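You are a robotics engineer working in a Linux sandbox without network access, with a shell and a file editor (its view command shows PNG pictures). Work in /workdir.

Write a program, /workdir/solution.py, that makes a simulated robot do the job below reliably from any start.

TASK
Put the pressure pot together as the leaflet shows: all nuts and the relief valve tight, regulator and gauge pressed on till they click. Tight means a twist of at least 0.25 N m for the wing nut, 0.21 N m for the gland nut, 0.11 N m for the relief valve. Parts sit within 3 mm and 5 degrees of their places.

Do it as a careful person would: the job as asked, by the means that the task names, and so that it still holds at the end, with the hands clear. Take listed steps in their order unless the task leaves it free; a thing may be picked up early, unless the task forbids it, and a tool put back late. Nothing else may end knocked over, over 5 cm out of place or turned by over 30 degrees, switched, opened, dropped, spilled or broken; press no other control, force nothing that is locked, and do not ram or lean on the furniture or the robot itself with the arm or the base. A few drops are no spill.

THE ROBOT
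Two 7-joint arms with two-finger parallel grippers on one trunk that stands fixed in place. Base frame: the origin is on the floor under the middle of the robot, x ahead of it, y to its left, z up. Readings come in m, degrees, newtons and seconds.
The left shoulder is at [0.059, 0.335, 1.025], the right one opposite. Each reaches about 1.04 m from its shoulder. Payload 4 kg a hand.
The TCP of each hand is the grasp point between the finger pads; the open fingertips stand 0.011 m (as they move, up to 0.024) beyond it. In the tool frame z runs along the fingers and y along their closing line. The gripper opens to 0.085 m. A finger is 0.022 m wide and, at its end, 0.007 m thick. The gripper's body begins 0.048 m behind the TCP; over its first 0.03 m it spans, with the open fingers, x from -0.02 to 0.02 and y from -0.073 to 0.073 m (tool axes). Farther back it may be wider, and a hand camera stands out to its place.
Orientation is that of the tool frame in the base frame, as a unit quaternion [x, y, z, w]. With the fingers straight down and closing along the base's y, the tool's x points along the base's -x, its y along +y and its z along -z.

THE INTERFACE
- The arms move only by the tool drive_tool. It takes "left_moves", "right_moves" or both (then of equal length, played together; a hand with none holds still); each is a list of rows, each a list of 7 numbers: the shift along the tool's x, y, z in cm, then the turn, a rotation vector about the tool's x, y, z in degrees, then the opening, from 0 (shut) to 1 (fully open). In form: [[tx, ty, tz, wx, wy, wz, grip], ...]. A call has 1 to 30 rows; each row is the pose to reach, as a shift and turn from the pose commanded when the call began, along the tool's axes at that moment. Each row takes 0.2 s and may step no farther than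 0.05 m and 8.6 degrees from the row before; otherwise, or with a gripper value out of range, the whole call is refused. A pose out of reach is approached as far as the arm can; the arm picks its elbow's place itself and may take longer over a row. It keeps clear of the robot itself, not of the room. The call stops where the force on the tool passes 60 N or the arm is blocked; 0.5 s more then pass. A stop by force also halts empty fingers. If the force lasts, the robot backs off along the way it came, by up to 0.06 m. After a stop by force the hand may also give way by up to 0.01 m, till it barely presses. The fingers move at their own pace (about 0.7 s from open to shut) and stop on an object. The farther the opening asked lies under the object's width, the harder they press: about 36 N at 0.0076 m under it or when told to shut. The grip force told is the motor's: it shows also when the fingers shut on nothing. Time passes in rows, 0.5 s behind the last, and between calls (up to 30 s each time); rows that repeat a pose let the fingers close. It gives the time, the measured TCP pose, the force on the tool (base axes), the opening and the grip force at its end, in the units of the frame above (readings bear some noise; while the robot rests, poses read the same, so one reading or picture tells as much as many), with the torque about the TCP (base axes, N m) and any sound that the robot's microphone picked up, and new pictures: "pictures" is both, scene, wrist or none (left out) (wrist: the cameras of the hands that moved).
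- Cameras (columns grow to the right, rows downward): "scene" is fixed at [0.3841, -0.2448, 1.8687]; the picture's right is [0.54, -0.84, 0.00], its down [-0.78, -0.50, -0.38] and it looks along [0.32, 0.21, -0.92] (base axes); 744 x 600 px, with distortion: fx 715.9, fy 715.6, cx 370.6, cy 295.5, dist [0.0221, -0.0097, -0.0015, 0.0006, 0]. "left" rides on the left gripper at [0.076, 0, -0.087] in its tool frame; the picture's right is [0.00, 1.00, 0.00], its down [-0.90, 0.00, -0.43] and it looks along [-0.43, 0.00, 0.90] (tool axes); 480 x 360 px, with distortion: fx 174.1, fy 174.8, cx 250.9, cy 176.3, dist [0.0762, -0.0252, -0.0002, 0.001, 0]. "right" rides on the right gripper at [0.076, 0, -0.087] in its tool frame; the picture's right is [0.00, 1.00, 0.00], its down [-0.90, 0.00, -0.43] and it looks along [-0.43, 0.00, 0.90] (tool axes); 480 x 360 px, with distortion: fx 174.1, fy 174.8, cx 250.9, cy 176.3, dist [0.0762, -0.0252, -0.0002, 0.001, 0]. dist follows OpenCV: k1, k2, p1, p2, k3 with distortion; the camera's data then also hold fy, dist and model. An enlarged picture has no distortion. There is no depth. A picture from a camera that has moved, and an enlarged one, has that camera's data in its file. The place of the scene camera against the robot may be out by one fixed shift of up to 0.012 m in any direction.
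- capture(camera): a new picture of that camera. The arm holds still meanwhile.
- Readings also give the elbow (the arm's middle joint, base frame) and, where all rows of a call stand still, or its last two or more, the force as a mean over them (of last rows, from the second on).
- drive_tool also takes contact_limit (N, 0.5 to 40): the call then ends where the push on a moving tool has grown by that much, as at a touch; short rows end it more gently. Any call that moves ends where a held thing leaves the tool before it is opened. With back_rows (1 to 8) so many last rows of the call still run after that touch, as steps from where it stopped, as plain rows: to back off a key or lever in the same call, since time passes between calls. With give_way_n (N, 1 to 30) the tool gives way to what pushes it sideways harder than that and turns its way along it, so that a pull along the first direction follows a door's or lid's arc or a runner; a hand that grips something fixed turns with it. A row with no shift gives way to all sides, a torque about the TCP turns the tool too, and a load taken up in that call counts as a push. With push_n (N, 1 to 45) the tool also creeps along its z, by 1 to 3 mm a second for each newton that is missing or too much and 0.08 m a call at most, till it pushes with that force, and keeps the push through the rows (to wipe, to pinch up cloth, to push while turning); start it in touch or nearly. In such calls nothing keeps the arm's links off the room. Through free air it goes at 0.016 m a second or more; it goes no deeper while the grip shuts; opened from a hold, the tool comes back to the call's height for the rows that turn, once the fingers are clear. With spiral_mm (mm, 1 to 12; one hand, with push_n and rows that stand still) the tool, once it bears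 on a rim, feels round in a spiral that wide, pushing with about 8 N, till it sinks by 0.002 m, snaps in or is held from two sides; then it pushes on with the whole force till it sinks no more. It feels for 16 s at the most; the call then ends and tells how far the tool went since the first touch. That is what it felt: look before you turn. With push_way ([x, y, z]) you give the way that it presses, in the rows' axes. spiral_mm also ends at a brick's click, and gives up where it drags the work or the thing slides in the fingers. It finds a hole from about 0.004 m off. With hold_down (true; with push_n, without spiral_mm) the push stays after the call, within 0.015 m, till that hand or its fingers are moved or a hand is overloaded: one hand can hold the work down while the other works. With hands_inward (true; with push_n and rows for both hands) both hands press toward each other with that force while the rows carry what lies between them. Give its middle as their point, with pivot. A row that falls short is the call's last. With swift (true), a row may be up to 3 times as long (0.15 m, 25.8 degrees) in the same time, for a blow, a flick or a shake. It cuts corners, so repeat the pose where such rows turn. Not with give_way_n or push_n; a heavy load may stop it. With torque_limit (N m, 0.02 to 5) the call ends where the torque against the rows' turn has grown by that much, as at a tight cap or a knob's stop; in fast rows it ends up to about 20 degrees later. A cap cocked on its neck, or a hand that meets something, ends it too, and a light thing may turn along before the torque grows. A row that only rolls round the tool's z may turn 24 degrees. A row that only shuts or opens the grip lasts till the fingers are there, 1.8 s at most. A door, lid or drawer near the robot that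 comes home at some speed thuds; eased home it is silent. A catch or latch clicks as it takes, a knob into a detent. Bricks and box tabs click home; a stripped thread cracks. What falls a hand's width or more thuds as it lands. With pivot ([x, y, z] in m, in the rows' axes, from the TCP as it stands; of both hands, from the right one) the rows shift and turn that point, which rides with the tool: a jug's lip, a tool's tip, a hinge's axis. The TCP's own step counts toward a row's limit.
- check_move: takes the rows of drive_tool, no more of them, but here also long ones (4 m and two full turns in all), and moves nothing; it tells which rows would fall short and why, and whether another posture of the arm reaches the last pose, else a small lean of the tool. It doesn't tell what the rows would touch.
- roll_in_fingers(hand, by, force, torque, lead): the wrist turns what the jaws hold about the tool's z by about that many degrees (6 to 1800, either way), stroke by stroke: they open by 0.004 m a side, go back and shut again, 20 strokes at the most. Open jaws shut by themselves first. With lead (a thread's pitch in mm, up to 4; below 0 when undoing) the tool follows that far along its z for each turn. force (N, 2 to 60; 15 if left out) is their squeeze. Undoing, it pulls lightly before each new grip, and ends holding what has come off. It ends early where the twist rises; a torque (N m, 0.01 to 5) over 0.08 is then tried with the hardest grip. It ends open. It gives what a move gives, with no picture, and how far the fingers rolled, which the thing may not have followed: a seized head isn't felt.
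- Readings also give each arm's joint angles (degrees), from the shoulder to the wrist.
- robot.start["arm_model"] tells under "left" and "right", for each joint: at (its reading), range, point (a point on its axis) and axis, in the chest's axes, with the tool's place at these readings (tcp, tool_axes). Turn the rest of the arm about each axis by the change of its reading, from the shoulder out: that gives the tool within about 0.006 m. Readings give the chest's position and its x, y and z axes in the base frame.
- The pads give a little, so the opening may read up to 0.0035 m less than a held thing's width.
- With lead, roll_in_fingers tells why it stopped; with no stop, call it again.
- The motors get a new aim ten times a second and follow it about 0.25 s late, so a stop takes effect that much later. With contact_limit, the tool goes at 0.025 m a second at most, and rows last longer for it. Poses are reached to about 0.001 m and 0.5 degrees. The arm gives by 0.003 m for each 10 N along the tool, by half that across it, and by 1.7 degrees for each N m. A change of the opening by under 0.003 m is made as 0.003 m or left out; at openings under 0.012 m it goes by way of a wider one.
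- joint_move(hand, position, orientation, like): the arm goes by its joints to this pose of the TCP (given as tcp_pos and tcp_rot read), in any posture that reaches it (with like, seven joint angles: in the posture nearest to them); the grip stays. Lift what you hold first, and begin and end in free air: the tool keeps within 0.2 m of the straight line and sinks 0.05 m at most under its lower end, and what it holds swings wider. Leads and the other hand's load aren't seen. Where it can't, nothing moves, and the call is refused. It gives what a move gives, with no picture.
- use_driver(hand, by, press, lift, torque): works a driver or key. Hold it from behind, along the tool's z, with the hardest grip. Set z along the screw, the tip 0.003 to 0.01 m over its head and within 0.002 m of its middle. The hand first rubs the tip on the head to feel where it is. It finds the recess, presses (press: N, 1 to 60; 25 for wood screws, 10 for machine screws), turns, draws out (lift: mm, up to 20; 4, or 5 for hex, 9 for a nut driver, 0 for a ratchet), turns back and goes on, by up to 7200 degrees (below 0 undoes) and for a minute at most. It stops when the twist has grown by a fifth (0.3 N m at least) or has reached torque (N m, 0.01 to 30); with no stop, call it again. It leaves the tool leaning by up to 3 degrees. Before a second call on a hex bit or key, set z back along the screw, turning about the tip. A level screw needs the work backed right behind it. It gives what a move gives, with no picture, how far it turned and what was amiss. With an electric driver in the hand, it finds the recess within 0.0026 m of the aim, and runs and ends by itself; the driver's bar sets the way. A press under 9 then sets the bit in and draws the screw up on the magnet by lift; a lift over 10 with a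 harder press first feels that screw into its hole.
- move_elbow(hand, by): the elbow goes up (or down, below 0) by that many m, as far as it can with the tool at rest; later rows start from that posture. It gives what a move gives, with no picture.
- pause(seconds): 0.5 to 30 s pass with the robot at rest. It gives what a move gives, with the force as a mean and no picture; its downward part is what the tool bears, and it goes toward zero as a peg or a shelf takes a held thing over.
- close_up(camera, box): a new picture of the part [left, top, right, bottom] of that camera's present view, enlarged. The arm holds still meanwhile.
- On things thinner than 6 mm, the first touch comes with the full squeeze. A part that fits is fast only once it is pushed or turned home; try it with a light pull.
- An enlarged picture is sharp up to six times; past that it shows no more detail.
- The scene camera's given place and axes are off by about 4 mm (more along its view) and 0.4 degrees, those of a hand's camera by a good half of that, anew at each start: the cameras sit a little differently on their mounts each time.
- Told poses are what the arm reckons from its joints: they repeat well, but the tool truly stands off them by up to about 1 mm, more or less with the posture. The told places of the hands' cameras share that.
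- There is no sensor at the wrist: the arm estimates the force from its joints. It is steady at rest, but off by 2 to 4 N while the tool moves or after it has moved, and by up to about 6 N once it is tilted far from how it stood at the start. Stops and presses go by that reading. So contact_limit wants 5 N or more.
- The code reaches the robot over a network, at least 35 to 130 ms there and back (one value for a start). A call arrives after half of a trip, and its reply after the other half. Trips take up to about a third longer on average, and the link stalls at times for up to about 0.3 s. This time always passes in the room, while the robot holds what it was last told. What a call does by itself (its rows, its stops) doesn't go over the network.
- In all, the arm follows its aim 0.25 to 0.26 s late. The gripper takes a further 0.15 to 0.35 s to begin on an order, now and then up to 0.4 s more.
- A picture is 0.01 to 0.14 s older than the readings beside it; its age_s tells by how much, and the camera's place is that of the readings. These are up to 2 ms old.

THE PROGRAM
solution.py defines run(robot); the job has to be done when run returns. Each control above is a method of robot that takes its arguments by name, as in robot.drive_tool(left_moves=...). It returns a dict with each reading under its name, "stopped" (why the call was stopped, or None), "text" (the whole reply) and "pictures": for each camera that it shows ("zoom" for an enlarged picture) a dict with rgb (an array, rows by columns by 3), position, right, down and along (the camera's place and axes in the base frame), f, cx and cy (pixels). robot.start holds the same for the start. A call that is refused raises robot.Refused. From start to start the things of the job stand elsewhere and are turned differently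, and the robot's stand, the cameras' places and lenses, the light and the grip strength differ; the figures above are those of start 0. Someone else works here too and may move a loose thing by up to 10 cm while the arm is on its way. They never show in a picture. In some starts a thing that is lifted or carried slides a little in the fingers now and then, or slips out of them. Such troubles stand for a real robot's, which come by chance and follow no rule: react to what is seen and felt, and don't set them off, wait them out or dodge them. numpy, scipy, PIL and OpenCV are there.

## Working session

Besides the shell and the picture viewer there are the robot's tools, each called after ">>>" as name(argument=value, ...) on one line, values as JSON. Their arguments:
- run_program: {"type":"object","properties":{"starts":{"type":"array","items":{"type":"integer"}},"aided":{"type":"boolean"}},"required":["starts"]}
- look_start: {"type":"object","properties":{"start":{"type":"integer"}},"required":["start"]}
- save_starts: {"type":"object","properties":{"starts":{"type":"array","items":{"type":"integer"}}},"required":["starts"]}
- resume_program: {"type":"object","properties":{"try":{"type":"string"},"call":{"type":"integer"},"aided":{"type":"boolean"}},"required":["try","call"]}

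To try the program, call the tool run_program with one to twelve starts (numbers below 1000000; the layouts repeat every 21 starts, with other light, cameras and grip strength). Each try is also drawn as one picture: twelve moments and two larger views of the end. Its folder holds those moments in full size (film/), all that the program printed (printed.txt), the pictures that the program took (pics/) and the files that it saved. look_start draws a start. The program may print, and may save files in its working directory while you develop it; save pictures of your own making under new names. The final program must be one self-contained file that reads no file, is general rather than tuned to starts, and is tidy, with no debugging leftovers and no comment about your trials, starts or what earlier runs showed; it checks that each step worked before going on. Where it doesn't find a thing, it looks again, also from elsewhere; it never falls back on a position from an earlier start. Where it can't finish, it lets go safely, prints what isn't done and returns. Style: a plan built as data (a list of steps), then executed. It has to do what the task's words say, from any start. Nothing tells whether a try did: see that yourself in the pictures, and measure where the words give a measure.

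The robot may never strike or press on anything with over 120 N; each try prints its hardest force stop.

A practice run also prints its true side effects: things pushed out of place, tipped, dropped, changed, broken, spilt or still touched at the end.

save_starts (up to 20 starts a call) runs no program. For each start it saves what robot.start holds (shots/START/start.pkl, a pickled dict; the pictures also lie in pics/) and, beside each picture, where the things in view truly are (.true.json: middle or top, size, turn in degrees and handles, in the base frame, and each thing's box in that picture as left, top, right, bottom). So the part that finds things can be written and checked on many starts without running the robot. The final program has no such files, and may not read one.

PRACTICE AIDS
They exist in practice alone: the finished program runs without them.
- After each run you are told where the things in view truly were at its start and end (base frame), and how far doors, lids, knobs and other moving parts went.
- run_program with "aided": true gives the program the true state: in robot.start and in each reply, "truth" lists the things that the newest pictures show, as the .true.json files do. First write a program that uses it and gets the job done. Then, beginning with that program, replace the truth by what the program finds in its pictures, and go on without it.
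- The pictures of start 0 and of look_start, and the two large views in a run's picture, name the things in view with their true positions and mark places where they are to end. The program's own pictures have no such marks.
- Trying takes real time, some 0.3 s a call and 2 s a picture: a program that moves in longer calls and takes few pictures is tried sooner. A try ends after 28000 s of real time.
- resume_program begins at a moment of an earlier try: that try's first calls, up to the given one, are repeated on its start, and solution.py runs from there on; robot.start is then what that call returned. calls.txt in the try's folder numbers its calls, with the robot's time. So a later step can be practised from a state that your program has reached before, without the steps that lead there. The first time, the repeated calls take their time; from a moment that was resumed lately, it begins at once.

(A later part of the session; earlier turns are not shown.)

```bash
cd /workdir; cat src/30_vision.py
```

```text
# ---------------------------------------------------------------- finding parts in pictures

def place_of_camera(picture):
    u, _, vt = np.linalg.svd(np.array([picture[k] for k in ("right", "down", "along")]))
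    return Pose(picture["position"], (u @ vt).T)


class View:
    """A picture from a camera at the place `told`, which `mount` corrects (shift, turn; own axes).
    `hidden(points, eye)` tells which points something covers."""

    def __init__(self, picture, told, mount, hidden):
        self.told = told
        self.remount(mount)
        self.f = np.array([picture["f"], picture.get("fy", picture["f"])])
        self.centre = np.array([picture["cx"], picture["cy"]])
        self.dist = picture.get("dist")
        self.hidden = hidden
        self.rgb = picture["rgb"]
        r, g, b = np.moveaxis(self.rgb.astype(np.float32), 2, 0)
        self.cues = [np.log(r + g + b + 40) / 2, (r - g) / (r + g + 30), (b - r) / (b + r + 30), (g - b) / (g + b + 30)]
        self.size = np.array(r.shape[::-1])

    def pictures_of(self, cue):
        return [self.cues[0], self.cues[1], self.cues[3]] if cue == ANY[0] else [self.cues[int(cue)]]

    def remount(self, mount):
        self.mount = mount
        self.camera = self.told @ Pose(mount[:3], Rotation.from_rotvec(mount[3:]).as_matrix())
        self.eye = self.camera.p

    def project(self, points):
        q = (points - self.eye) @ self.camera.R
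        xy = q[..., :2] / np.maximum(q[..., 2:], 1e-3)
        if self.dist is not None:
            k1, k2, p1, p2, _ = self.dist
            x, y = xy[..., 0], xy[..., 1]
            rr = np.minimum(x * x + y * y, 3.5)
            radial = 1 + k1 * rr + k2 * rr * rr
            xy = np.stack([x * radial + 2 * p1 * x * y + p2 * (rr + 2 * x * x),
                           y * radial + p1 * (rr + 2 * y * y) + 2 * p2 * x * y], -1)
        return xy * self.f + self.centre

    def shows(self, points, margin=3):
        uv = self.project(points)
        return np.all((uv > margin) & (uv < self.size - 1 - margin), -1)

    def pixel(self, point):
        """The width of a pixel at that point."""
        return float((point - self.eye) @ self.camera.R[:, 2] / self.f[0])


def behind(solids, points, eye, slack):
    """Which points are covered by upright cylinders, grown by `slack`."""
    x, y, r, z0, z1 = solids.T[:, :, None]
    ray = eye - points
    rise = np.where(np.abs(ray[:, 2]) < 1e-9, 1e-9, ray[:, 2])
    a, b = (z0 - slack - points[:, 2]) / rise, (z1 + slack - points[:, 2]) / rise
    first, last = np.maximum(np.minimum(a, b), 0), np.minimum(np.maximum(a, b), 1)
    dx, dy = points[:, 0] - x, points[:, 1] - y
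    t = np.clip(-(dx * ray[:, 0] + dy * ray[:, 1]) / (ray[:, 0] ** 2 + ray[:, 1] ** 2 + 1e-12), first, last)
    return np.any((first < last) & (np.hypot(dx + t * ray[:, 0], dy + t * ray[:, 1]) < r + slack), 0)


def facing(edges, solids, eye):
    """Those edges that a part shows to an eye, both in the part's own frame."""
    toward_eye = np.sum(unit(eye - edges[:, :3]) * edges[:, 6:9], 1)
    edges = edges[(edges[:, 11] == ALL) | (edges[:, 11] * toward_eye > 0)]
    return edges[~behind(solids, edges[:, :3], eye, -0.7 * MM)]


def all_edges(shape, eye):
    rows = [shape.body] + ([] if shape.marks is None else [shape.marks])
    for x, y, r, z0, z1, look in shape.flanks:
        sight = (eye / MM - [x, y, 0]) * [1, 1, 0]
        for s in (1, -1) if flat(sight) > 2 * r else ():
            out = toward(heading(sight) + s * np.degrees(np.arccos(r / flat(sight))))
            rows.append(line(out * r + [x, y, z0], out * r + [x, y, z1], out, look, n=int(4 + (z1 - z0) / 3)))
    return np.vstack(rows)


def seen_edges(view, shape, pose):
    """The edges of a part at that pose that lie in the picture and aren't covered."""
    eye = pose.inverse()(view.eye)
    edges = facing(all_edges(shape, eye), shape.solids, eye)
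    points = pose(edges[:, :3])
    return edges[view.shows(points) & ~view.hidden(points, view.eye)]


def steps_across(view, edges, pose, reach):
    """How sharply each edge's cue steps, up to `reach` pixels to both sides of where it should lie.
    Gives the pixels, their normals, the offsets tried and the steps (edges by offsets)."""
    uv = view.project(pose(edges[:, :3]))
    along = unit(view.project(pose(edges[:, :3] + 1e-4 * edges[:, 3:6])) - uv)
    normal = along[:, ::-1] * [1, -1]
    normal *= np.sign(np.sum(normal * (view.project(pose(edges[:, :3] + 1e-4 * edges[:, 6:9])) - uv), 1))[:, None]
    offsets = np.arange(-np.ceil(reach) - 3, np.ceil(reach) + 3.1, 0.5)
    at = uv[:, None, None] + offsets[:, None, None] * normal[:, None, None] \
        + np.array([-1.5, 0, 1.5])[:, None] * along[:, None, None]
    step = np.zeros((len(edges), len(offsets)))
    for cue in np.unique(edges[:, 9]):
        own = edges[:, 9] == cue
        profiles = [map_coordinates(picture, [at[own, ..., 1], at[own, ..., 0]], order=1, mode="nearest").mean(2)
                    for picture in view.pictures_of(cue)]
        steps = -2 * gaussian_filter1d(np.array(profiles), 1.5, axis=2, order=1)
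        step[own] = np.linalg.norm(steps, axis=0) if cue == ANY[0] else steps[0] * edges[own, 10:11]
    return uv, normal, offsets[5:-5], step[:, 5:-5]


FAINT = 0.012        # the step per pixel of a cue below which an edge hardly counts


def scan(view, shape, middle, radius, count=1):
    """The likeliest places of an upright part within `radius` of `middle`, as (score, position)."""
    step = max(view.pixel(middle + UP * shape.height), radius / 150, shape.radius / 60)
    edges = facing(shape.plain.body, shape.solids, view.eye - middle)
    n, rim = int(np.ceil(radius / step)), int(shape.radius / step) + 3
    span = np.arange(-n - rim, n + rim + 1) * step
    ground = np.stack([*np.meshgrid(span, span), np.zeros((len(span),) * 2)], -1) + middle
    blur = max(0.6, 0.5 * step / view.pixel(middle))
    total, shown = np.zeros((2, 2 * n + 1, 2 * n + 1), np.float32)
    for z, cue in {(e[2], e[9]) for e in edges}:
        level = ground + UP * z
        uv = view.project(level).astype(np.float32)
        coarse = level[::4, ::4]
        covered = view.hidden(coarse.reshape(-1, 3), view.eye).reshape(coarse.shape[:2])
        valid = view.shows(level) & ~np.kron(covered, np.ones((4, 4), bool))[:len(span), :len(span)]
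        plans = [cv2.remap(cv2.GaussianBlur(picture, (0, 0), blur), uv[..., 0], uv[..., 1], cv2.INTER_LINEAR,
                           borderMode=cv2.BORDER_REPLICATE) for picture in view.pictures_of(cue)]
        gx, gy = (np.array([cv2.Sobel(plan, -1, *way) / -8 for plan in plans]) for way in ((1, 0), (0, 1)))
        weight = valid / (np.sum(gx * gx + gy * gy, 0) + FAINT ** 2)
        if cue == ANY[0]:
            a, b = np.sum(gx * gx - gy * gy, 0) * weight, np.sum(2 * gx * gy, 0) * weight
        else:
            a, b = gx[0] * np.sqrt(weight), gy[0] * np.sqrt(weight)
        for x, y, _, _, _, _, nx, ny, _, _, sign, _ in edges[(edges[:, 2] == z) & (edges[:, 9] == cue)].tolist():
            col, row = round(x / step) + rim, round(y / step) + rim
            window = np.s_[row:row + 2 * n + 1, col:col + 2 * n + 1]
            if sign:
                match = a[window] * nx + b[window] * ny
                total += match * np.abs(match) * sign
            else:
                total += a[window] * (nx * nx - ny * ny) + b[window] * (2 * nx * ny)
            shown += valid[window]
    score = total / np.maximum(shown, 0.45 * max(len(edges), 1))
    found = []
    for _ in range(count):
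        row, col = np.unravel_index(np.argmax(score), score.shape)
        found.append((float(score[row, col]), ground[row + rim, col + rim].copy()))
        cv2.circle(score, (int(col), int(row)), int(shape.radius / step), -1, -1)
    return found


def likeliest(view, shape, poses, slack=1.5):
    """The one of these poses that the picture bears out best. Edges that it hides count as open."""
    def support(pose):
        edges, share = seen_edges(view, shape, pose), 0.0
        if len(edges):
            _, _, offsets, step = steps_across(view, edges, pose, slack)
            step = np.maximum((step * np.exp(-0.25 * (offsets / slack) ** 2)).max(1), 0)
            share = np.sum(step / (step + 3 * FAINT) - 0.25)
        return share
    return max(poses, key=support)


def find_yaw(view, shape, pose, within=180.0):
    """That pose, turned about the part's axis as the picture has it."""
    if shape.marks is None:
        return pose
    step = np.clip(np.degrees(1.5 * view.pixel(pose.p) / np.hypot(*shape.marks[:, :2].T).max()), 1, 3)
    angles = np.arange(0, min(within, shape.period / 2) + step / 2, step)
    stout = shape.solids / MM + np.outer(np.hypot(*shape.solids[:, :2].T) == 0, (0, 0, 2, 0, 0))
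    return likeliest(view, Shape(shape.marks, stout), [pose.spun(s * a) for a in angles for s in (1, -1)])


@dataclass
class Sighting:
    pose: Pose
    quality: float       # the share of the expected edges that lie where they should


def edge_misses(view, edges, pose, reach, axes):
    """For each edge: how far (pixels) the picture has it off; how that changes as the part moves
    along and about `axes` and the camera on its mount; how clear it is; and a pixel's width."""
    points = pose(edges[:, :3])
    pixel = view.pixel(points.mean(0))
    pixels = max(2.0, reach / pixel)
    uv, normal, offsets, step = steps_across(view, edges, pose, pixels)
    crest = (step[:, 1:-1] >= step[:, :-2]) & (step[:, 1:-1] > step[:, 2:])
    i = 1 + np.argmax(step[:, 1:-1] * crest * np.exp(-0.5 * (offsets[1:-1] / pixels) ** 2), 1)
    k = np.arange(len(i))
    a, b, c = step[k, i - 1], step[k, i], step[k, i + 1]
    miss = offsets[i] + 0.25 * np.clip((a - c) / np.minimum(a - 2 * b + c, -1e-9), -1, 1)
    b = np.maximum(b, 0) * crest[k, i - 1]
    pull = np.stack([np.sum((view.project(points + 1e-6 * e) - uv) * normal, 1) / 1e-6 for e in np.eye(3)], 1)
    slopes = np.hstack([pull @ axes, np.cross(points - pose.p, pull) @ axes,
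                        -pull @ view.camera.R, -np.cross(points - view.eye, pull) @ view.camera.R])
    return miss, slopes, b * b / (b * b + FAINT ** 2), np.full(len(b), pixel)


def fit(views, shape, pose, play, axes=np.eye(3), reach=3 * MM, mount_play=None):
    """Refines a pose on the part's edges. `play` tells how far it may be off along and about
    `axes` (m and radians; 0 holds it). With `mount_play` it refines the views' mount as well."""
    play = np.r_[play, mount_play or np.zeros(6)]
    x, now, mount0 = np.zeros(12), pose, views[0].mount
    for share in (1, 0.7, 0.45, 0.3, 0.15, 0.1):
        seen = [(view, seen_edges(view, shape, now)) for view in views]
        count = sum(len(edges) for _, edges in seen)
        if count < 15:
            return Sighting(pose, 0.0)
        miss, slopes, clear, pixel = map(np.concatenate, zip(*(
            edge_misses(view, edges, now, share * reach, axes) for view, edges in seen if len(edges))))
        spread = np.maximum(0.7, max(0.15 * MM, 0.3 * share * reach) / pixel)
        slopes, left = slopes * play, miss
        for _ in range(4):
            weight = 0.16 * clear / (spread ** 2 + left ** 2)
            stiffness = slopes.T @ (slopes * weight[:, None]) + np.eye(12)
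            dx = np.linalg.solve(stiffness, slopes.T @ (weight * miss) - x)
            left = miss - slopes @ dx
        x = x + dx
        shift, swing, mount = np.split(x * play, (3, 6))
        now = Pose(pose.p + axes @ shift, Rotation.from_rotvec(axes @ swing).as_matrix() @ pose.R)
        for view in views if mount_play else []:
            view.remount(mount0 + mount)
    return Sighting(now, float(np.sum(clear * np.exp(-0.125 * (left / np.minimum(spread, 1.2)) ** 2)) / max(count, 30)))
```

```bash
cd /workdir; cat src/40_hand.py src/50_plan.py
```

```text
# ---------------------------------------------------------------- the hands

SHOULDERS = {"left": np.array([0.059, 0.335, 1.025]), "right": np.array([0.059, -0.335, 1.025])}
WRIST, ARM = 0.3095, 0.733            # from the TCP back to the wrist; from the shoulder to the wrist at most
FULL = 0.085
POINTING_DOWN = np.diag([-1.0, 1.0, -1.0])
AROUND = np.array([toward(a) for a in range(0, 360, 30)])
CAMERA = Pose((0.076, 0, -0.087), [[0, -0.902, -0.431], [1, 0, 0], [0, -0.431, 0.902]])


def tool_axes(yaw, lean=0.0):
    """Fingers down, the camera trailing the heading `yaw`; with `lean` they point ahead along it."""
    return turn(UP, yaw) @ turn((0, 1, 0), -lean) @ POINTING_DOWN


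def tip_length(gap):
    """How far the fingertips stand beyond the TCP."""
    return np.sqrt(0.0568 ** 2 - (gap / 2 - 0.00535) ** 2) - 0.032


def hand_boxes(gap):
    """The hand as boxes (low corner, high corner) in the tool's frame."""
    g, t = gap / 2 / MM, tip_length(gap) / MM
    wide = 66 + g / 4.5
    side = [(-11, g, t - 38, 11, g + 7.5, t), (-11, g, t - 40, 11, g + 14, t - 6),
            (-15, g, t - 56, 15, g + 31, t - 40), (-19, 0, t - 72, 19, (g + 31 + wide) / 2, t - 56),
            (-20, 0, -95, 20, wide, t - 72)]
    boxes = side + [(x0, -y1, z0, x1, -y0, z1) for x0, y0, z0, x1, y1, z1 in side]
    boxes += [(-38, -38, -260, 38, 38, -99), (-55, -17, -122, -30, 17, -82), (64, -15, -117, 99, 15, -82),
              (35, -47, -175, 80, 47, -130)]
    return np.array(boxes).reshape(-1, 2, 3) * MM


@lru_cache
def hand_points(gap):
    """Points all over the hand, in the tool's frame."""
    points = []
    for low, high in hand_boxes(gap):
        pitch = 0.007 if high[2] > -0.09 else 0.016
        grid = np.stack(np.meshgrid(*[np.linspace(a, b, 2 + int((b - a) / pitch)) for a, b in zip(low, high)]), -1)
        grid = grid.reshape(-1, 3)
        points.append(grid[np.any(np.isclose(grid, low) | np.isclose(grid, high), 1)])
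    return np.vstack(points)


def behind_boxes(boxes, points, eye):
    ray = eye - points
    ray = np.where(np.abs(ray) < 1e-9, 1e-9, ray)
    a, b = (boxes[:, None, 0] - points) / ray, (boxes[:, None, 1] - points) / ray
    return np.any(np.maximum(np.minimum(a, b).max(2), 0) < np.minimum(np.maximum(a, b).min(2), 1), 0)


def reach_left(side, tool):
    """How much farther the arm could stretch at this pose."""
    return ARM - np.linalg.norm(tool((0, 0, -WRIST)) - SHOULDERS[side])


def swing_and_twist(R):
    """Splits tool axes into a lean (rotation vector) and the heading before it."""
    axis = np.cross(-UP, R[:, 2])
    swing = unit(axis) * np.arctan2(np.linalg.norm(axis), -R[2, 2])
    return swing, heading(-(Rotation.from_rotvec(-swing).as_matrix() @ R)[:, 0])


def bearing(side, point):
    return heading(point - SHOULDERS[side])


def spin(side, tool):
    """The wrist's roll, 0 to 360. Its last joint ends near 0, where the camera faces the shoulder."""
    return (swing_and_twist(tool.R)[1] - bearing(side, tool((0, 0, -WRIST)))) % 360


def spin_left(side, tool):
    """How far the wrist could roll on, the shorter way, in degrees."""
    return 152 - abs(spin(side, tool) - 180)


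def outline(shape, pose, margin=0.0):
    """Points round a part, for a picture to take in."""
    return pose(np.vstack([AROUND * (r + margin) + [x, y, z] for x, y, r, z0, z1 in shape.solids for z in (z0, z1)]))


class Trouble(Exception):
    """A step didn't go as it should."""


@dataclass
class Load:
    part: "Part"
    pose: Pose           # in the tool's frame
    gap: float           # of the fingers as they took it
    quality: float = 0   # of its last sighting in the fingers


class Hand:
    def __init__(self, robot, side):
        self.robot, self.side = robot, side
        self.reply = robot.start
        self.opening = FULL
        self.aim, self.landings = self.pose, 3      # where the present command brings the tool
        self.at_rest, self.landed = True, False
        self.lens = robot.start["pictures"][side]
        self.camera = self.pose.inverse() @ place_of_camera(self.lens)
        self.mount = np.zeros(6)
        self.load = None

    def read(self, name):
        return np.array(self.reply[f"{self.side}_{name}"])

    @property
    def pose(self):
        return Pose(self.read("tcp_pos"), Rotation.from_quat(self.read("tcp_rot")).as_matrix())

    @property
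    def gap(self):
        return float(self.read("finger_gap"))

    @property
    def heard_click(self):
        return bool(re.search(r"heard:.*(snap|click)", self.reply["text"]))

    @property
    def lost_load(self):
        return self.load is not None and self.gap < self.opening + 0.8 * MM

    def drive(self, poses, held=False, **options):
        """One call through these poses of the tool; True if nothing stopped it. A tool that is `held`
        by the work stands off its command, so its readings then say nothing about that."""
        rows = [[*(100 * step.p), *Rotation.from_matrix(step.R).as_rotvec(degrees=True), self.opening / FULL]
                for step in (self.aim.inverse() @ pose for pose in poses)]
        try:
            self.reply = self.robot.drive_tool(**{f"{self.side}_moves": np.array(rows).tolist()}, **options)
        except self.robot.Refused as refusal:
            raise Trouble(f"a move was refused: {refusal}") from refusal
        going = not self.reply["stopped"]
        self.at_rest, self.landed = False, going and not held
        self.aim, self.landings = (poses[-1], self.landings) if going else (self.pose, 0)
        if self.landed and self.astray:
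            self.rest()
        return going

    @property
    def astray(self):
        off = self.aim.inverse() @ self.pose
        return np.linalg.norm(off.p) > 1.6 * MM or Rotation.from_matrix(off.R).magnitude() > 0.012

    def rest(self):
        """Lets the arm come to rest, and learns from where it lands what its command amounts to."""
        if not self.at_rest:
            self.reply, self.at_rest = self.robot.pause(seconds=0.5), True
            if self.landed:
                self.landings = 1 if self.astray else min(self.landings + 1, 4)
                off = self.aim.inverse() @ self.pose
                self.aim @= Pose(off.p / self.landings,
                                 Rotation.from_rotvec(Rotation.from_matrix(off.R).as_rotvec() / self.landings).as_matrix())

    def path(self, goal, pace):
        """Poses on the straight way to `goal`, rolling the way round that the wrist allows."""
        start = self.aim
        (swing0, yaw0), (swing1, yaw1) = swing_and_twist(start.R), swing_and_twist(goal.R)
        spin0 = 180 + self.read("joint angles")[6] * (1 if self.side == "right" else -1)
        spin0 += wrap(spin(self.side, start) - spin0)
        roll = wrap(yaw1 - yaw0)
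        if abs(roll) > 12:
            roll += 360 * round((spin(self.side, goal) - spin0 - roll) / 360)
        angle = abs(roll) + np.degrees(np.linalg.norm(swing1 - swing0))
        rows = max(np.linalg.norm(goal.p - start.p) / pace, angle / 8)
        t = np.linspace(0, 1, int(np.ceil(max(rows, 1))) + 1)[1:]
        if rows > 2:
            t = np.r_[t[0] / 3, t[:-1], 1 - t[0] / 3, 1]
        return [Pose(start.p + s * (goal.p - start.p),
                     Rotation.from_rotvec(swing0 + s * (swing1 - swing0)).as_matrix() @ tool_axes(yaw0 + s * roll))
                for s in t]

    def move(self, goal, pace=0.035, **options):
        """Goes straight to `goal`, `pace` m a row; True if nothing stopped it."""
        poses = self.path(goal, pace)
        return all(self.drive(poses[i:i + 21], **options) for i in range(0, len(poses), 21))

    def shift(self, by, **options):
        return self.move(self.aim.shifted(by), **options)

    def set_fingers(self, opening):
        self.opening = min(opening, FULL)
        self.drive([self.aim], held=True)

    def touch(self, goal, force=7):
        """Feels its way to `goal`, and eases off where something holds it up."""
        if self.drive(self.path(goal, 0.035), held=True, contact_limit=force) and self.pose.p[2] > goal.p[2] + 1.5 * MM:
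            self.drive([goal.at_height(self.pose.p[2] - 0.5 * MM)], held=True)

    def twist(self, axis, degrees, pitch=0.0, **options):
        """Turns clockwise about an upright axis, sinking along a thread of that pitch. Gives how far it came."""
        start = self.aim
        poses = [start.swung(turn(UP, -angle), axis).shifted(-UP * pitch * angle / 360)
                 for angle in np.linspace(0, degrees, int(np.ceil(abs(degrees) / 8)) + 1)[1:]]
        return degrees if self.drive(poses, held=True, **options) else (start.yaw - self.aim.yaw + 20) % 360 - 20

    def cover(self, with_load):
        """A test for what the fingers and their load now hide."""
        back, load = self.pose.inverse(), self.load if with_load else None
        boxes = hand_boxes(self.gap)[:10] + np.array([-1, 1])[:, None] * 1.2 * MM

        def hidden(points, eye):
            points, eye = back(points), back(eye)
            covered = behind_boxes(boxes, points, eye)
            if load:
                inside = load.pose.inverse()
                covered |= behind(load.part.shape.solids, inside(points), inside(eye), 1.5 * MM)
            return covered
        return hidden

    def look(self, points, others, past_load=True):
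        """An enlarged picture that takes in these points. `others` tests for what other things hide."""
        self.rest()
        camera, fingers = self.pose @ self.camera, self.cover(past_load)
        q = camera.inverse()(points)
        size = np.array(self.lens["rgb"].shape[1::-1])
        uv = np.clip(q[:, :2] / np.maximum(q[:, 2:], 0.01) * self.lens["f"] + [self.lens["cx"], self.lens["cy"]], 0, size)
        half = size / 2 * np.clip(np.max((np.ptp(uv, axis=0) + 12) / size), 1 / 6, 0.98)
        middle = np.clip((uv.min(0) + uv.max(0)) / 2, half, size - half)
        box = [int(round(c)) for c in (*(middle - half), *(middle + half))]
        picture = self.robot.close_up(camera=self.side, box=box)["pictures"]["zoom"]
        return View(picture, camera, self.mount, lambda at, eye: fingers(at, eye) | others(at, eye))

# ---------------------------------------------------------------- the plan

@dataclass(frozen=True)
class Grip:
    """How a part is taken. Lengths are in mm."""
    width: float                 # between the pads
    tips: float                  # the fingertips' height above the part's underside
    room: float = 5              # beside each pad on the way down
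    squeeze: float = 99          # how far under its width the fingers are told to go
    wall: float = 0              # the radius of the wall, for a ring or a cup that is taken by it
    yaws: tuple = None           # the tool's headings on the part that suit; any if None
    leans: tuple = (0, 10, 20, 30, 40, 50)
    pegged: bool = False         # whether it waits on a peg, and is better set down on the bare bench


@dataclass(frozen=True)
class Thread:
    pitch: float                 # mm
    stroke: float                # degrees
    swing: float                 # mm: how wide the fingers open to go back
    free: float                  # the turns that it takes at least
    most: float                  # and at most, till it is tight
    winged: bool = False         # once it is tight, wings force the fingers apart; else the fingers slip on it


@dataclass(frozen=True)
class Step:
    """One part to fit. Lengths are in mm in the pot's frame, heights those of the part's underside."""
    kind: str
    way: str                     # the Job method that fits it
    at: tuple                    # where it sits
    mouth: float                 # the height at which it meets what guides it
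    short: float = 0             # how far above its seat it is let go, or comes to rest by itself
    keyed: bool = False          # whether it has to face as the pot does
    thread: Thread = None


GRIPS = {
    "liner": Grip(3, 73, room=12, wall=60),
    "gasket": Grip(10.5, -1, room=7, squeeze=6, wall=71),
    "lid": Grip(26, 8),
    "washer": Grip(22, -1.5, squeeze=4),
    "wing nut": Grip(17, 3.5, yaws=(90, 270), leans=(0,)),
    "tube": Grip(12, 130, room=7),
    "gland nut": Grip(31, 4, leans=(0,), pegged=True),
    "valve": Grip(20, 12, leans=(0,), pegged=True),
    "regulator": Grip(30, 22, yaws=(60, 75, 90, 105, 120, 240, 255, 270, 285, 300), pegged=True),
    "gauge": Grip(41, 22, pegged=True),
}
WING_THREAD = Thread(pitch=1.25, stroke=180, swing=46, free=6.0, most=8.2, winged=True)
GLAND_THREAD = Thread(pitch=1.5, stroke=180, swing=38, free=2.75, most=4.4)
VALVE_THREAD = Thread(pitch=1.5, stroke=90, swing=26, free=3.75, most=5.3)
SAFE_TWIST = 0.45                # N m: more than any thread needs
SEATED = 3.2 * MM                # a part that is seen no higher than this over its seat is down on it

PLAN = [
    Step("liner", "drop_in", (0, 0, 5), mouth=102, short=25),
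    Step("gasket", "drop_in", (0, 0, 100), mouth=104, short=2.8),
    Step("lid", "set_down", (0, 0, LID_SEAT), mouth=125.5, keyed=True),
    *[Step("washer", "drop_in", (*at, 110), mouth=125.5, short=2.5) for at in STUDS],
    *[Step("wing nut", "screw_on", (*at, 113.6), mouth=125.5, short=8.6, thread=WING_THREAD) for at in STUDS],
    Step("tube", "set_down", (0, 0, 16), mouth=138),
    Step("gland nut", "screw_on", (0, 0, 131), mouth=168, short=4.6, thread=GLAND_THREAD),
    Step("valve", "screw_on", (*VALVE_PORT, 118), mouth=127.5, short=6, thread=VALVE_THREAD),
    Step("gauge", "press_on", (*GAUGE_PORT, 118), mouth=131, short=2, keyed=True),
    Step("regulator", "press_on", (*REGULATOR_PORT, 118), mouth=131, short=2, keyed=True),
]
```

```bash
cd /workdir; cat src/60_bench.py src/70_crew.py
```

```text
# ---------------------------------------------------------------- what stands on the bench

FRONT = 0.495                                        # the bench's edge
LEVELS = {"pot": (0,), "closed pot": (0,), "liner": (0,), "lid": (0,), "gasket": (12, 0), "washer": (16, 8, 0)}
ON_BOARD = (8, 0)                                    # mm over the bench at which the parts can rest


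@dataclass(eq=False)
class Part:
    kind: str
    pose: Pose = None            # where it was last seen
    missing: bool = True         # whether it has to be looked for
    home: Pose = None            # where it stood at first
    seat: Pose = None            # where it sits in the pot's frame, once it is fitted

    @property
    def shape(self):
        return SHAPES[self.kind]

    @property
    def big(self):
        return self.shape.radius > 0.05

    @property
    def levels(self):
        return BENCH + np.array(LEVELS.get(self.kind, ON_BOARD)) * MM


def cylinders(shape, pose):
    """Upright cylinders (x, y, r, z0, z1) that hold a part at that pose."""
    x, y, r, z0, z1 = shape.solids.T
    low, high = pose(np.column_stack([x, y, z0])), pose(np.column_stack([x, y, z1]))
    rim = r * np.sin(np.radians(pose.tilt))
    return np.column_stack([(low + high)[:, :2] / 2, r + np.hypot(*(high - low)[:, :2].T) / 2,
                            np.minimum(low[:, 2], high[:, 2]) - rim, np.maximum(low[:, 2], high[:, 2]) + rim])


def clearance(points, obstacles):
    """The least distance from these points to upright cylinders; below 0 inside."""
    middle = points.mean(0)
    near = np.hypot(*(obstacles[:, :2] - middle[:2]).T) - obstacles[:, 2] < np.ptp(points[:, :2], axis=0).max() + 0.03
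    if not near.any():
        return 0.03
    x, y, r, z0, z1 = obstacles[near].T[:, :, None]
    side = np.hypot(points[:, 0] - x, points[:, 1] - y) - r
    ends = np.maximum(z0 - points[:, 2], points[:, 2] - z1)
    return float(min(0.03, np.where((side > 0) & (ends > 0), np.hypot(side, ends), np.maximum(side, ends)).min()))


def grasp_on(grip, yaw, lean, side=1):
    """The tool's pose in the frame of a part that it grips."""
    R = tool_axes(yaw, lean)
    depth = 7.0 if lean else 2.0                     # of the pad's point that comes to lie on the part's axis
    height = grip.tips + 11 * np.sin(np.radians(abs(lean))) + depth * np.cos(np.radians(lean))
    return Pose((UP * height + R[:, 1] * side * grip.wall) * MM - R[:, 2] * (tip_length(grip.width * MM) - depth * MM), R)


class Bench:
    """Where the things are, and where the hands have room among them."""

    def __init__(self):
        self.pot = Part("pot")
        self.parts = [Part(step.kind) for step in PLAN]
        self.stands = np.zeros((0, 5))               # what holds the tube
        self.boards = np.zeros((0, 5))               # what the other parts wait on

    def note_homes(self):
        for part in self.parts:
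            part.home = part.pose
        self.stands = np.array([[*part.home.p[:2], 0.035, 0, BENCH + 0.045] for part in self.parts if part.kind == "tube"])
        self.boards = np.array([[*part.home.p[:2], part.shape.radius + 0.035, 0, part.levels[0]]
                                for part in self.parts if part.levels[0] > BENCH])

    def place_of(self, part):
        return self.pot.pose @ part.seat if part.seat else part.pose

    def solids(self, *but, sure=False):
        """All things but these, as upright cylinders; if `sure`, only those whose place is known."""
        things = [part for part in [self.pot] + self.parts if part not in but and self.place_of(part)
                  and not (sure and (self.pot if part.seat else part).missing)]
        return np.vstack([np.zeros((0, 5))] + [cylinders(part.shape, self.place_of(part)) for part in things])

    def obstacles(self, but=None):
        """Everything but one part, as cylinders that reach down to the bench."""
        return np.vstack([self.stands, self.solids(but)]) * [1, 1, 1, 0, 1]

    def cover(self, *but):
        """A test for what all things but these hide."""
        solids = self.solids(*but, sure=True)
        return lambda points, eye: behind(solids, points + 2.5 * MM * unit(eye - points), eye, 0.5 * MM)

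    def viewer(self, part):
        """A test for the share of a part that shows to the camera of a tool."""
        hidden = self.cover(part)
        points = self.place_of(part)(AROUND * part.shape.radius + UP * part.shape.height / 2)
        return lambda tool: 1 - hidden(points, (tool @ CAMERA).p).mean()

    def vantage(self, side, part, tool, overhead):
        """That pose of a tool, rolled no more than it takes to see the part well, if asked from `overhead`."""
        shows = self.viewer(part)
        tools = [tool] + [tool.spun(roll) for roll in (45, -45, 90, -90, 135, -135, 180)]
        if overhead:
            tools = [tool.shifted((self.place_of(part).p - (tool @ CAMERA).p) * [1, 1, 0]) for tool in tools]
            tools = [tool.at_height(max(tool.p[2], self.safe_height(tool, tool))) for tool in tools]
        return max(tools, key=lambda tool: min(shows(tool), 0.9) * (min(spin_left(side, tool), reach_left(side, tool)) > 0))

    def free_spot(self, side):
        """A place on the bare bench that this hand reaches."""
        taken = np.vstack([self.obstacles(), self.boards])
        spots = [np.array([x, y, BENCH]) for x in np.arange(FRONT + 0.06, 0.8, 0.01) for y in np.arange(-0.5, 0.5, 0.01)]
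        return max(spots, key=lambda spot: min(
            (np.hypot(*(taken[:, :2] - spot[:2]).T) - taken[:, 2] - 0.5 * (taken[:, 4] - BENCH)).min(),
            0.07, 5 * reach_left(side, Pose(spot + UP * 0.22, POINTING_DOWN))) - 0.03 * flat(spot - self.pot.pose.p))

    def room_round(self, points, but):
        """How far these points keep from the other things on their way down."""
        obstacles = self.obstacles(but)
        return clearance(points, obstacles[obstacles[:, 4] > points[:, 2].min() + 0.5 * MM])

    def room_for(self, tool, gap, but):
        return self.room_round(tool(hand_points(gap)), but)

    def safe_height(self, start, goal, load=None):
        """The TCP's height at which the hand and its load clear all things between two poses."""
        below, around = 0.03, 0.105
        if load:
            shape = load.part.shape
            below = max(below, *(end.p[2] - cylinders(shape, end @ load.pose)[:, 3].min() for end in (start, goal)))
            around = max(around, flat(goal.R @ load.pose.p) + shape.radius + 0.02)
        things = self.obstacles(load and load.part)
        way = start.p[:2] + np.linspace(0, 1, 20)[:, None] * (goal.p - start.p)[:2]
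        near = np.linalg.norm(way[:, None] - things[:, :2], axis=2).min(0) < things[:, 2] + around
        return max([BENCH + 0.045, *things[near, 4]]) + below + (0.03 if load and load.part.big else 0.018)

    def spot_margin(self, spot, wanted):
        """How well the pot would stand there: in reach of upright hands, and clear of the other things."""
        pot = Pose(spot, self.pot.pose.R)
        way = self.pot.pose.p + np.linspace(0.25, 1, 7)[:, None] * (spot - self.pot.pose.p)
        margins = [spot[0] - FRONT - 0.06]
        for step, part in zip(PLAN, self.parts):
            if not part.seat and part.pose:
                room = part.shape.radius + (0.095 if part.shape.height > 0.08 else 0.07)
                room = max(room, 0.118 if step.thread or part is wanted else 0.1)
                margins.append(np.hypot(*(way - part.pose.p)[:, :2].T).min() - room)
            if not part.seat and part.pose and step.thread:
                tools = [Pose(p, POINTING_DOWN) for p in (pot(np.array([*step.at[:2], step.mouth + 50]) * MM), part.pose.p + UP * 0.15)]
                margins.append(max(min(reach_left(side, tool) for tool in tools) for side in SHOULDERS))
        return min(margins)

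    def best_spot(self, wanted=None):
        """The place for the pot that leaves most to spare, above all round a `wanted` part."""
        spots = [np.array([x, y, BENCH]) for x in np.arange(FRONT + 0.06, 0.66, 0.005) for y in np.arange(-0.12, 0.12, 0.004)]
        return max(spots, key=lambda spot: min(self.spot_margin(spot, wanted), 0.02) - 0.05 * abs(spot[1]) + 0.01 * spot[0])

    def ease(self, side, load, goal):
        """How well a hand can set its load down at that pose."""
        tool = goal @ load.pose.inverse()
        room = self.room_for(tool, round(load.gap + 0.012, 3), load.part)
        margin = min(reach_left(side, tool.shifted(UP * 0.08)), spin_left(side, tool) * MM, room, 0.006)
        return margin - 1e-5 * abs(spin(side, tool) - 180)

    def best_seat(self, step, side, load):
        """The pose at its seat (in the pot's frame) that suits the hand best, and the room that leaves."""
        grip, thread, options = GRIPS[step.kind], step.thread, []
        half = thread.stroke / 2 if thread else 0
        gap = (thread.swing if thread else grip.width + 7) * MM
        for yaw in (0,) if step.keyed else range(0, 360, 15):
            seat = Pose.upright(np.array(step.at) * MM, yaw)
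            tool = self.pot.pose @ seat @ load.pose.inverse()
            high = tool.shifted(UP * (step.mouth - step.at[2] + 30) * MM)
            margin = min(reach_left(side, high), (spin_left(side, tool) - half) * MM)
            if margin > 0:
                low = tool.shifted(UP * (0 if thread else step.short) * MM)
                margin = min(margin, *(self.room_for(low.turned(turn(UP, a)), gap, load.part)
                                       for a in np.linspace(-half, half, 1 + int(half / 15))))
            options.append((min(margin, 0.006) - 1e-5 * abs(spin(side, tool) - 180), margin, seat.turned(turn(UP, half))))
        return max(options, key=lambda option: option[0])[1:]

    def best_grasp(self, step, part, failed):
        """The room left by the best way to take and fit a part, that hand, and its pose on the part.
        It shuns the tool axes that `failed`."""
        grip, shows, options = GRIPS[step.kind], self.viewer(part), []
        leans = sorted({sign * lean for lean in grip.leans for sign in (1, -1)})
        for side, yaw, lean, wall in product(SHOULDERS, grip.yaws or range(0, 360, 15), leans, (1, -1) if grip.wall else (1,)):
            load = Load(part, grasp_on(grip, yaw, lean, wall).inverse(), grip.width * MM)
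            tool = part.pose @ load.pose.inverse()
            high = tool.at_height(self.safe_height(tool.at_height(0).shifted(self.pot.pose.p - tool.p), tool, load))
            reach = min(reach_left(side, high), reach_left(side, tool))
            if reach > 0.002 and spin_left(side, tool) > 0:
                cost = abs(lean) + 0.3 * max(lean, 0) + 0.03 * abs(spin(side, tool) - 180) - 100 * min(reach, 0.02) \
                    + 60 * flat(part.pose.p - SHOULDERS[side]) - 25 * shows(tool) \
                    + 25 * sum(int(abs(along) > 0.85) + int(along > 0.85) for along in (R[:, 1] @ tool.R[:, 1] for R in failed))
                options.append((cost, side, load))
        best = (-1.0, None, None)
        for _, side, load in sorted(options, key=lambda option: option[0]):
            grasp = load.pose.inverse()
            margin = self.room_for(part.pose @ grasp, (grip.width + 2 * grip.room) * MM, part)
            if margin > best[0]:
                margin = min(margin, self.best_seat(step, side, load)[0])
            if margin > best[0] + 0.5 * MM:
                best = margin, side, grasp
            if margin > (0.5 if step.thread else 4) * MM:
                break
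        top = outline(part.shape, part.pose.shifted(UP * 0.05))
        return min(best[0], self.room_round(top, part)), *best[1:]


# ---------------------------------------------------------------- moving about and looking

CLEAR = 0.42             # the quality from which a sighting is believed


class Lost(Trouble):
    """A thing isn't where it was."""

    def __init__(self, part):
        super().__init__(f"the {part.kind} isn't where it was")
        part.missing = True


class Crew:
    """The two hands over the bench."""

    def __init__(self, robot):
        self.hands = {side: Hand(robot, side) for side in SHOULDERS}
        self.bench = Bench()
        self.pot = self.bench.pot
        self.doubts = []                             # (kind, position) of what a closer look didn't bear out

    def travel(self, hand, goal, pace=0.04):
        """Up, across and down to `goal`."""
        z = self.bench.safe_height(hand.aim, goal, hand.load)
        stations = [end.at_height(z) for end in (hand.aim, goal) if end.p[2] < z - 3 * MM]
        for station in stations + [goal]:
            if not hand.move(station, pace):
                raise Trouble("the hand was stopped on its way")

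    def park(self, hand):
        rest = Pose((0.36, np.copysign(0.43, SHOULDERS[hand.side][1]), 1.03), tool_axes(180))
        if flat(hand.aim.p - rest.p) > 0.02:
            self.travel(hand, rest.at_height(max(rest.p[2], self.bench.safe_height(hand.aim, rest, hand.load))))

    def take_turn(self, hand):
        """Brings the other hand out of the way."""
        for other in self.hands.values():
            if other is not hand:
                self.park(other)

    def free_hand(self, point):
        return min(self.hands.values(), key=lambda hand: (hand.load is not None, flat(point - SHOULDERS[hand.side])))

    def look(self, hand, points, *subjects):
        """An enlarged picture of these things."""
        return hand.look(points, self.bench.cover(*subjects))

    @staticmethod
    def locate(view, part, radius, swing):
        """A standing part within `radius` and `swing` degrees of how it stood."""
        score, position = scan(view, part.shape, part.pose.p, radius)[0]
        guess = find_yaw(view, part.shape, Pose(position, part.pose.R), swing)
        seen = fit([view], part.shape, guess, (0.02, 0.02, 0.004, 0, 0, 0.1), reach=(6 if part.big else 3) * MM)
        return seen if score > 0.3 else Sighting(seen.pose, 0.0)

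    def sight(self, hand, part, radius, swing=180):
        """Measures anew where a part stands. Gives the picture."""
        view = self.look(hand, outline(part.shape, part.pose, radius), part)
        seen = self.locate(view, part, radius, swing)
        if seen.quality < CLEAR:
            raise Lost(part)
        if part is self.pot:
            seen = fit([view], part.shape, seen.pose.at_height(BENCH), (0.02, 0.02, 0, 0, 0, 0.1))
        part.pose = seen.pose
        return view

    def hover(self, hand, point, height, lean=0.0):
        """Puts the hand over a point, its camera on the far side."""
        R = tool_axes(bearing(hand.side, point) + 180, -lean)
        self.travel(hand, Pose(point + UP * height - R[:, 0] * 0.02, R))

    # ------------------------------------------------------------ searching

    def candidates(self, hand, parts, middle, radius):
        """Where parts like these may stand within a square: (score, kind, pose, the camera's place)."""
        kinds = {part.kind: part for part in parts}.values()
        corners = np.array([(x, y, 0) for x in (1, -1) for y in (1, -1)])
        reach = radius + max(part.shape.radius for part in kinds)
        view = self.look(hand, np.vstack([middle + corners * reach + UP * z for z in (0, 0.06)]), *parts)
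        found = []
        for part in kinds:
            level = middle + UP * (max(part.levels[0], BENCH + 0.008 * (not part.big)) - BENCH)
            spots = [spot for corner in corners
                     for spot in scan(view, part.shape, level + corner * radius / 2, radius / 2 + 2 * MM, count=3)]
            for score, position in sorted(spots, key=lambda spot: -spot[0])[:8]:
                if score > 0.35:
                    shape = part.shape if part.big else part.shape.plain
                    seen = fit([view], shape, find_yaw(view, shape, Pose(position)), (0.005, 0.005, 0.004, 0, 0, 0.1))
                    found.append((score * seen.quality, part.kind, seen.pose, view.eye))
        return found

    def assign(self, found):
        """Gives the missing parts the best places that no other thing explains."""
        def trust(candidate):
            score, kind, pose, _ = candidate
            return score * 0.55 ** sum(kind == k and flat(pose.p - p) < 0.01 for k, p in self.doubts)
        for _, kind, pose, eye in sorted((c for c in found if trust(c) > 0.3), key=trust, reverse=True):
            part = next((part for part in self.missing if part.kind == kind), None)
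            if part:
                top = pose.p + UP * part.shape.height
                beyond = eye + (top - eye) * (eye[2] - BENCH) / (eye[2] - top[2])
                if not behind(self.bench.solids(sure=True), beyond[None], eye, 3 * MM)[0]:
                    level = part.levels[np.argmin(np.abs(part.levels - pose.p[2]))]
                    along = (level - pose.p[2]) / (top[2] - eye[2]) * (top - eye)
                    part.pose, part.missing = pose.shifted(along), False

    def raise_camera(self, hand, eye):
        """Puts a hand's camera there, looking straight down."""
        R = tool_axes(180, -25.5)
        hand.opening = FULL
        self.travel(hand, Pose(eye - R @ CAMERA.p, R), pace=0.045)

    def survey(self, parts, ahead, aside):
        """Looks over the whole bench from one pair of places."""
        found = []
        big, small = [part for part in parts if part.big], [part for part in parts if not part.big]
        for hand in self.hands.values():
            if hand.load is None:
                way = np.sign(SHOULDERS[hand.side][1])
                self.raise_camera(hand, np.array([ahead, way * aside, BENCH + 0.43]))
                if big:
                    found += self.candidates(hand, big, np.array([0.75, way * 0.24, BENCH]), 0.29)
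                for x, y in product((0.615, 0.865), (0.14, 0.42)) if small else ():
                    found += self.candidates(hand, small, np.array([x, way * y, BENCH]), 0.14)
        return found

    @property
    def missing(self):
        return [part for part in [self.pot] + self.bench.parts if part.missing]

    def search(self):
        """Finds the missing parts: first near their last place, then all over the bench from several sides."""
        for part in self.missing:
            if part.pose:
                last = part.pose.at_height(BENCH).p
                hand = self.free_hand(last)
                self.take_turn(hand)
                self.raise_camera(hand, np.array([np.clip(last[0] - 0.1, 0.5, 0.7), last[1], BENCH + 0.38]))
                self.assign(self.candidates(hand, [part], last, 0.125))
                if not part.missing and flat(part.pose.p - last) < 0.004:
                    self.doubts.append((part.kind, last))
        for ahead, aside in ((0.55, 0.24), (0.66, 0.36), (0.5, 0.16)):
            if self.missing:
                for hand in self.hands.values():
                    if hand.load or abs(hand.aim.p[1]) < 0.15 or hand.aim.p[1] * SHOULDERS[hand.side][1] < 0:
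                        self.park(hand)
                self.assign(self.survey(self.missing, ahead, aside))
        if self.missing:
            raise Trouble("can't find the " + ", ".join(part.kind for part in self.missing))

    def measure_pot(self, hand):
        self.take_turn(hand)
        hand.opening = FULL
        self.hover(hand, self.pot.pose.p, 0.24, lean=10 + 120 * max(flat(self.pot.pose.p - SHOULDERS[hand.side]) - 0.62, 0))
        self.sight(hand, self.pot, 0.025)

    def calibrate(self, hand):
        """Finds how the hand's camera really sits, from views of the pot all round."""
        self.take_turn(hand)
        shape, views = self.pot.shape, []
        hand.opening = FULL
        for roll, height in ((180, 0.08), (275, 0.032), (180, 0.032), (85, 0.032)):
            tool = Pose(self.pot.pose.p + UP * (shape.height + height), tool_axes(bearing(hand.side, self.pot.pose.p) + roll))
            if views:
                hand.move(tool)
            else:
                self.travel(hand, tool)
            views.append(self.look(hand, outline(shape, self.pot.pose, 0.01), self.pot))
        guess = self.locate(views[0], self.pot, 0.015, 20).pose.at_height(BENCH)
        seen = fit(views, shape, guess, (0.02, 0.02, 0, 0, 0, 0.1), reach=8 * MM, mount_play=(0.003,) * 3 + (0.005,) * 3)
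        if seen.quality < 0.55:
            raise Lost(self.pot)
        hand.mount, self.pot.pose = views[0].mount, seen.pose

    def check_load(self, hand):
        """Measures how the part lies in the fingers."""
        load, part, shape = hand.load, hand.load.part, hand.load.part.shape
        view = hand.look(outline(shape, hand.pose @ load.pose, 0.012), self.bench.cover(), past_load=False)
        if hand.lost_load:
            raise Trouble(f"the {part.kind} slipped out of the fingers")
        tool = hand.pose
        was = tool @ load.pose
        spun = find_yaw(view, shape, was, 20 if load.quality else 0)
        axes = np.column_stack([np.cross(tool.R[:, 1], was.R[:, 2]), tool.R[:, 1], was.R[:, 2]])

        def best(guesses, play, **options):
            def trust(seen):
                return seen.quality - 0.003 * degrees_between(seen.pose.R[:, 2], was.R[:, 2]) - 3 * np.linalg.norm(seen.pose.p - was.p)
            return max((fit([view], shape, guess, play, axes, **options) for guess in guesses), key=trust)
        asides = (0,) if load.quality else (0, 1.2, -1.2)
        seen = best([spun.shifted(tool.R[:, 1] * y * MM) for y in asides], (0.001, 0.002, 0.0001, 0.003, 0.003, 0.02))
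        steady = seen.quality > max(0.7 * load.quality, CLEAR)
        if steady and not load.quality:
            load.pose, load.quality = tool.inverse() @ seen.pose, seen.quality
        elif steady and np.linalg.norm(seen.pose.p - was.p) < 0.6 * MM:
            twisted = wrap((was.inverse() @ seen.pose).yaw)
            load.pose = load.pose.spun(twisted if abs(twisted) > 1.2 else 0)
        else:
            sags = (0, 5, -5, 10, -10) if GRIPS[part.kind].wall else (0,)
            seen = best([seen.pose] + [spun.swung(turn(axes[:, 1], swing) @ turn(axes[:, 0], sag), tool.p).shifted(-UP * slide)
                                       for slide in (0, 0.005) for swing in (0, 5, -5, 12, -12) for sag in sags],
                        (0.003, 0.002, 0.004, 0.1 if len(sags) > 1 else 0.02, 0.1, 0.05), reach=4 * MM)
            if seen.quality < CLEAR:
                raise Trouble(f"the {part.kind} can't be made out in the fingers")
            load.pose, load.quality = tool.inverse() @ seen.pose, seen.quality
            slid = np.linalg.norm(seen.pose.p - was.p) > 1.2 * MM or degrees_between(seen.pose.R[:, 2], was.R[:, 2]) > 3
            if slid and shape.radius + shape.height < 0.08 and not part.big:
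                raise Trouble(f"the {part.kind} slid in the fingers")
```

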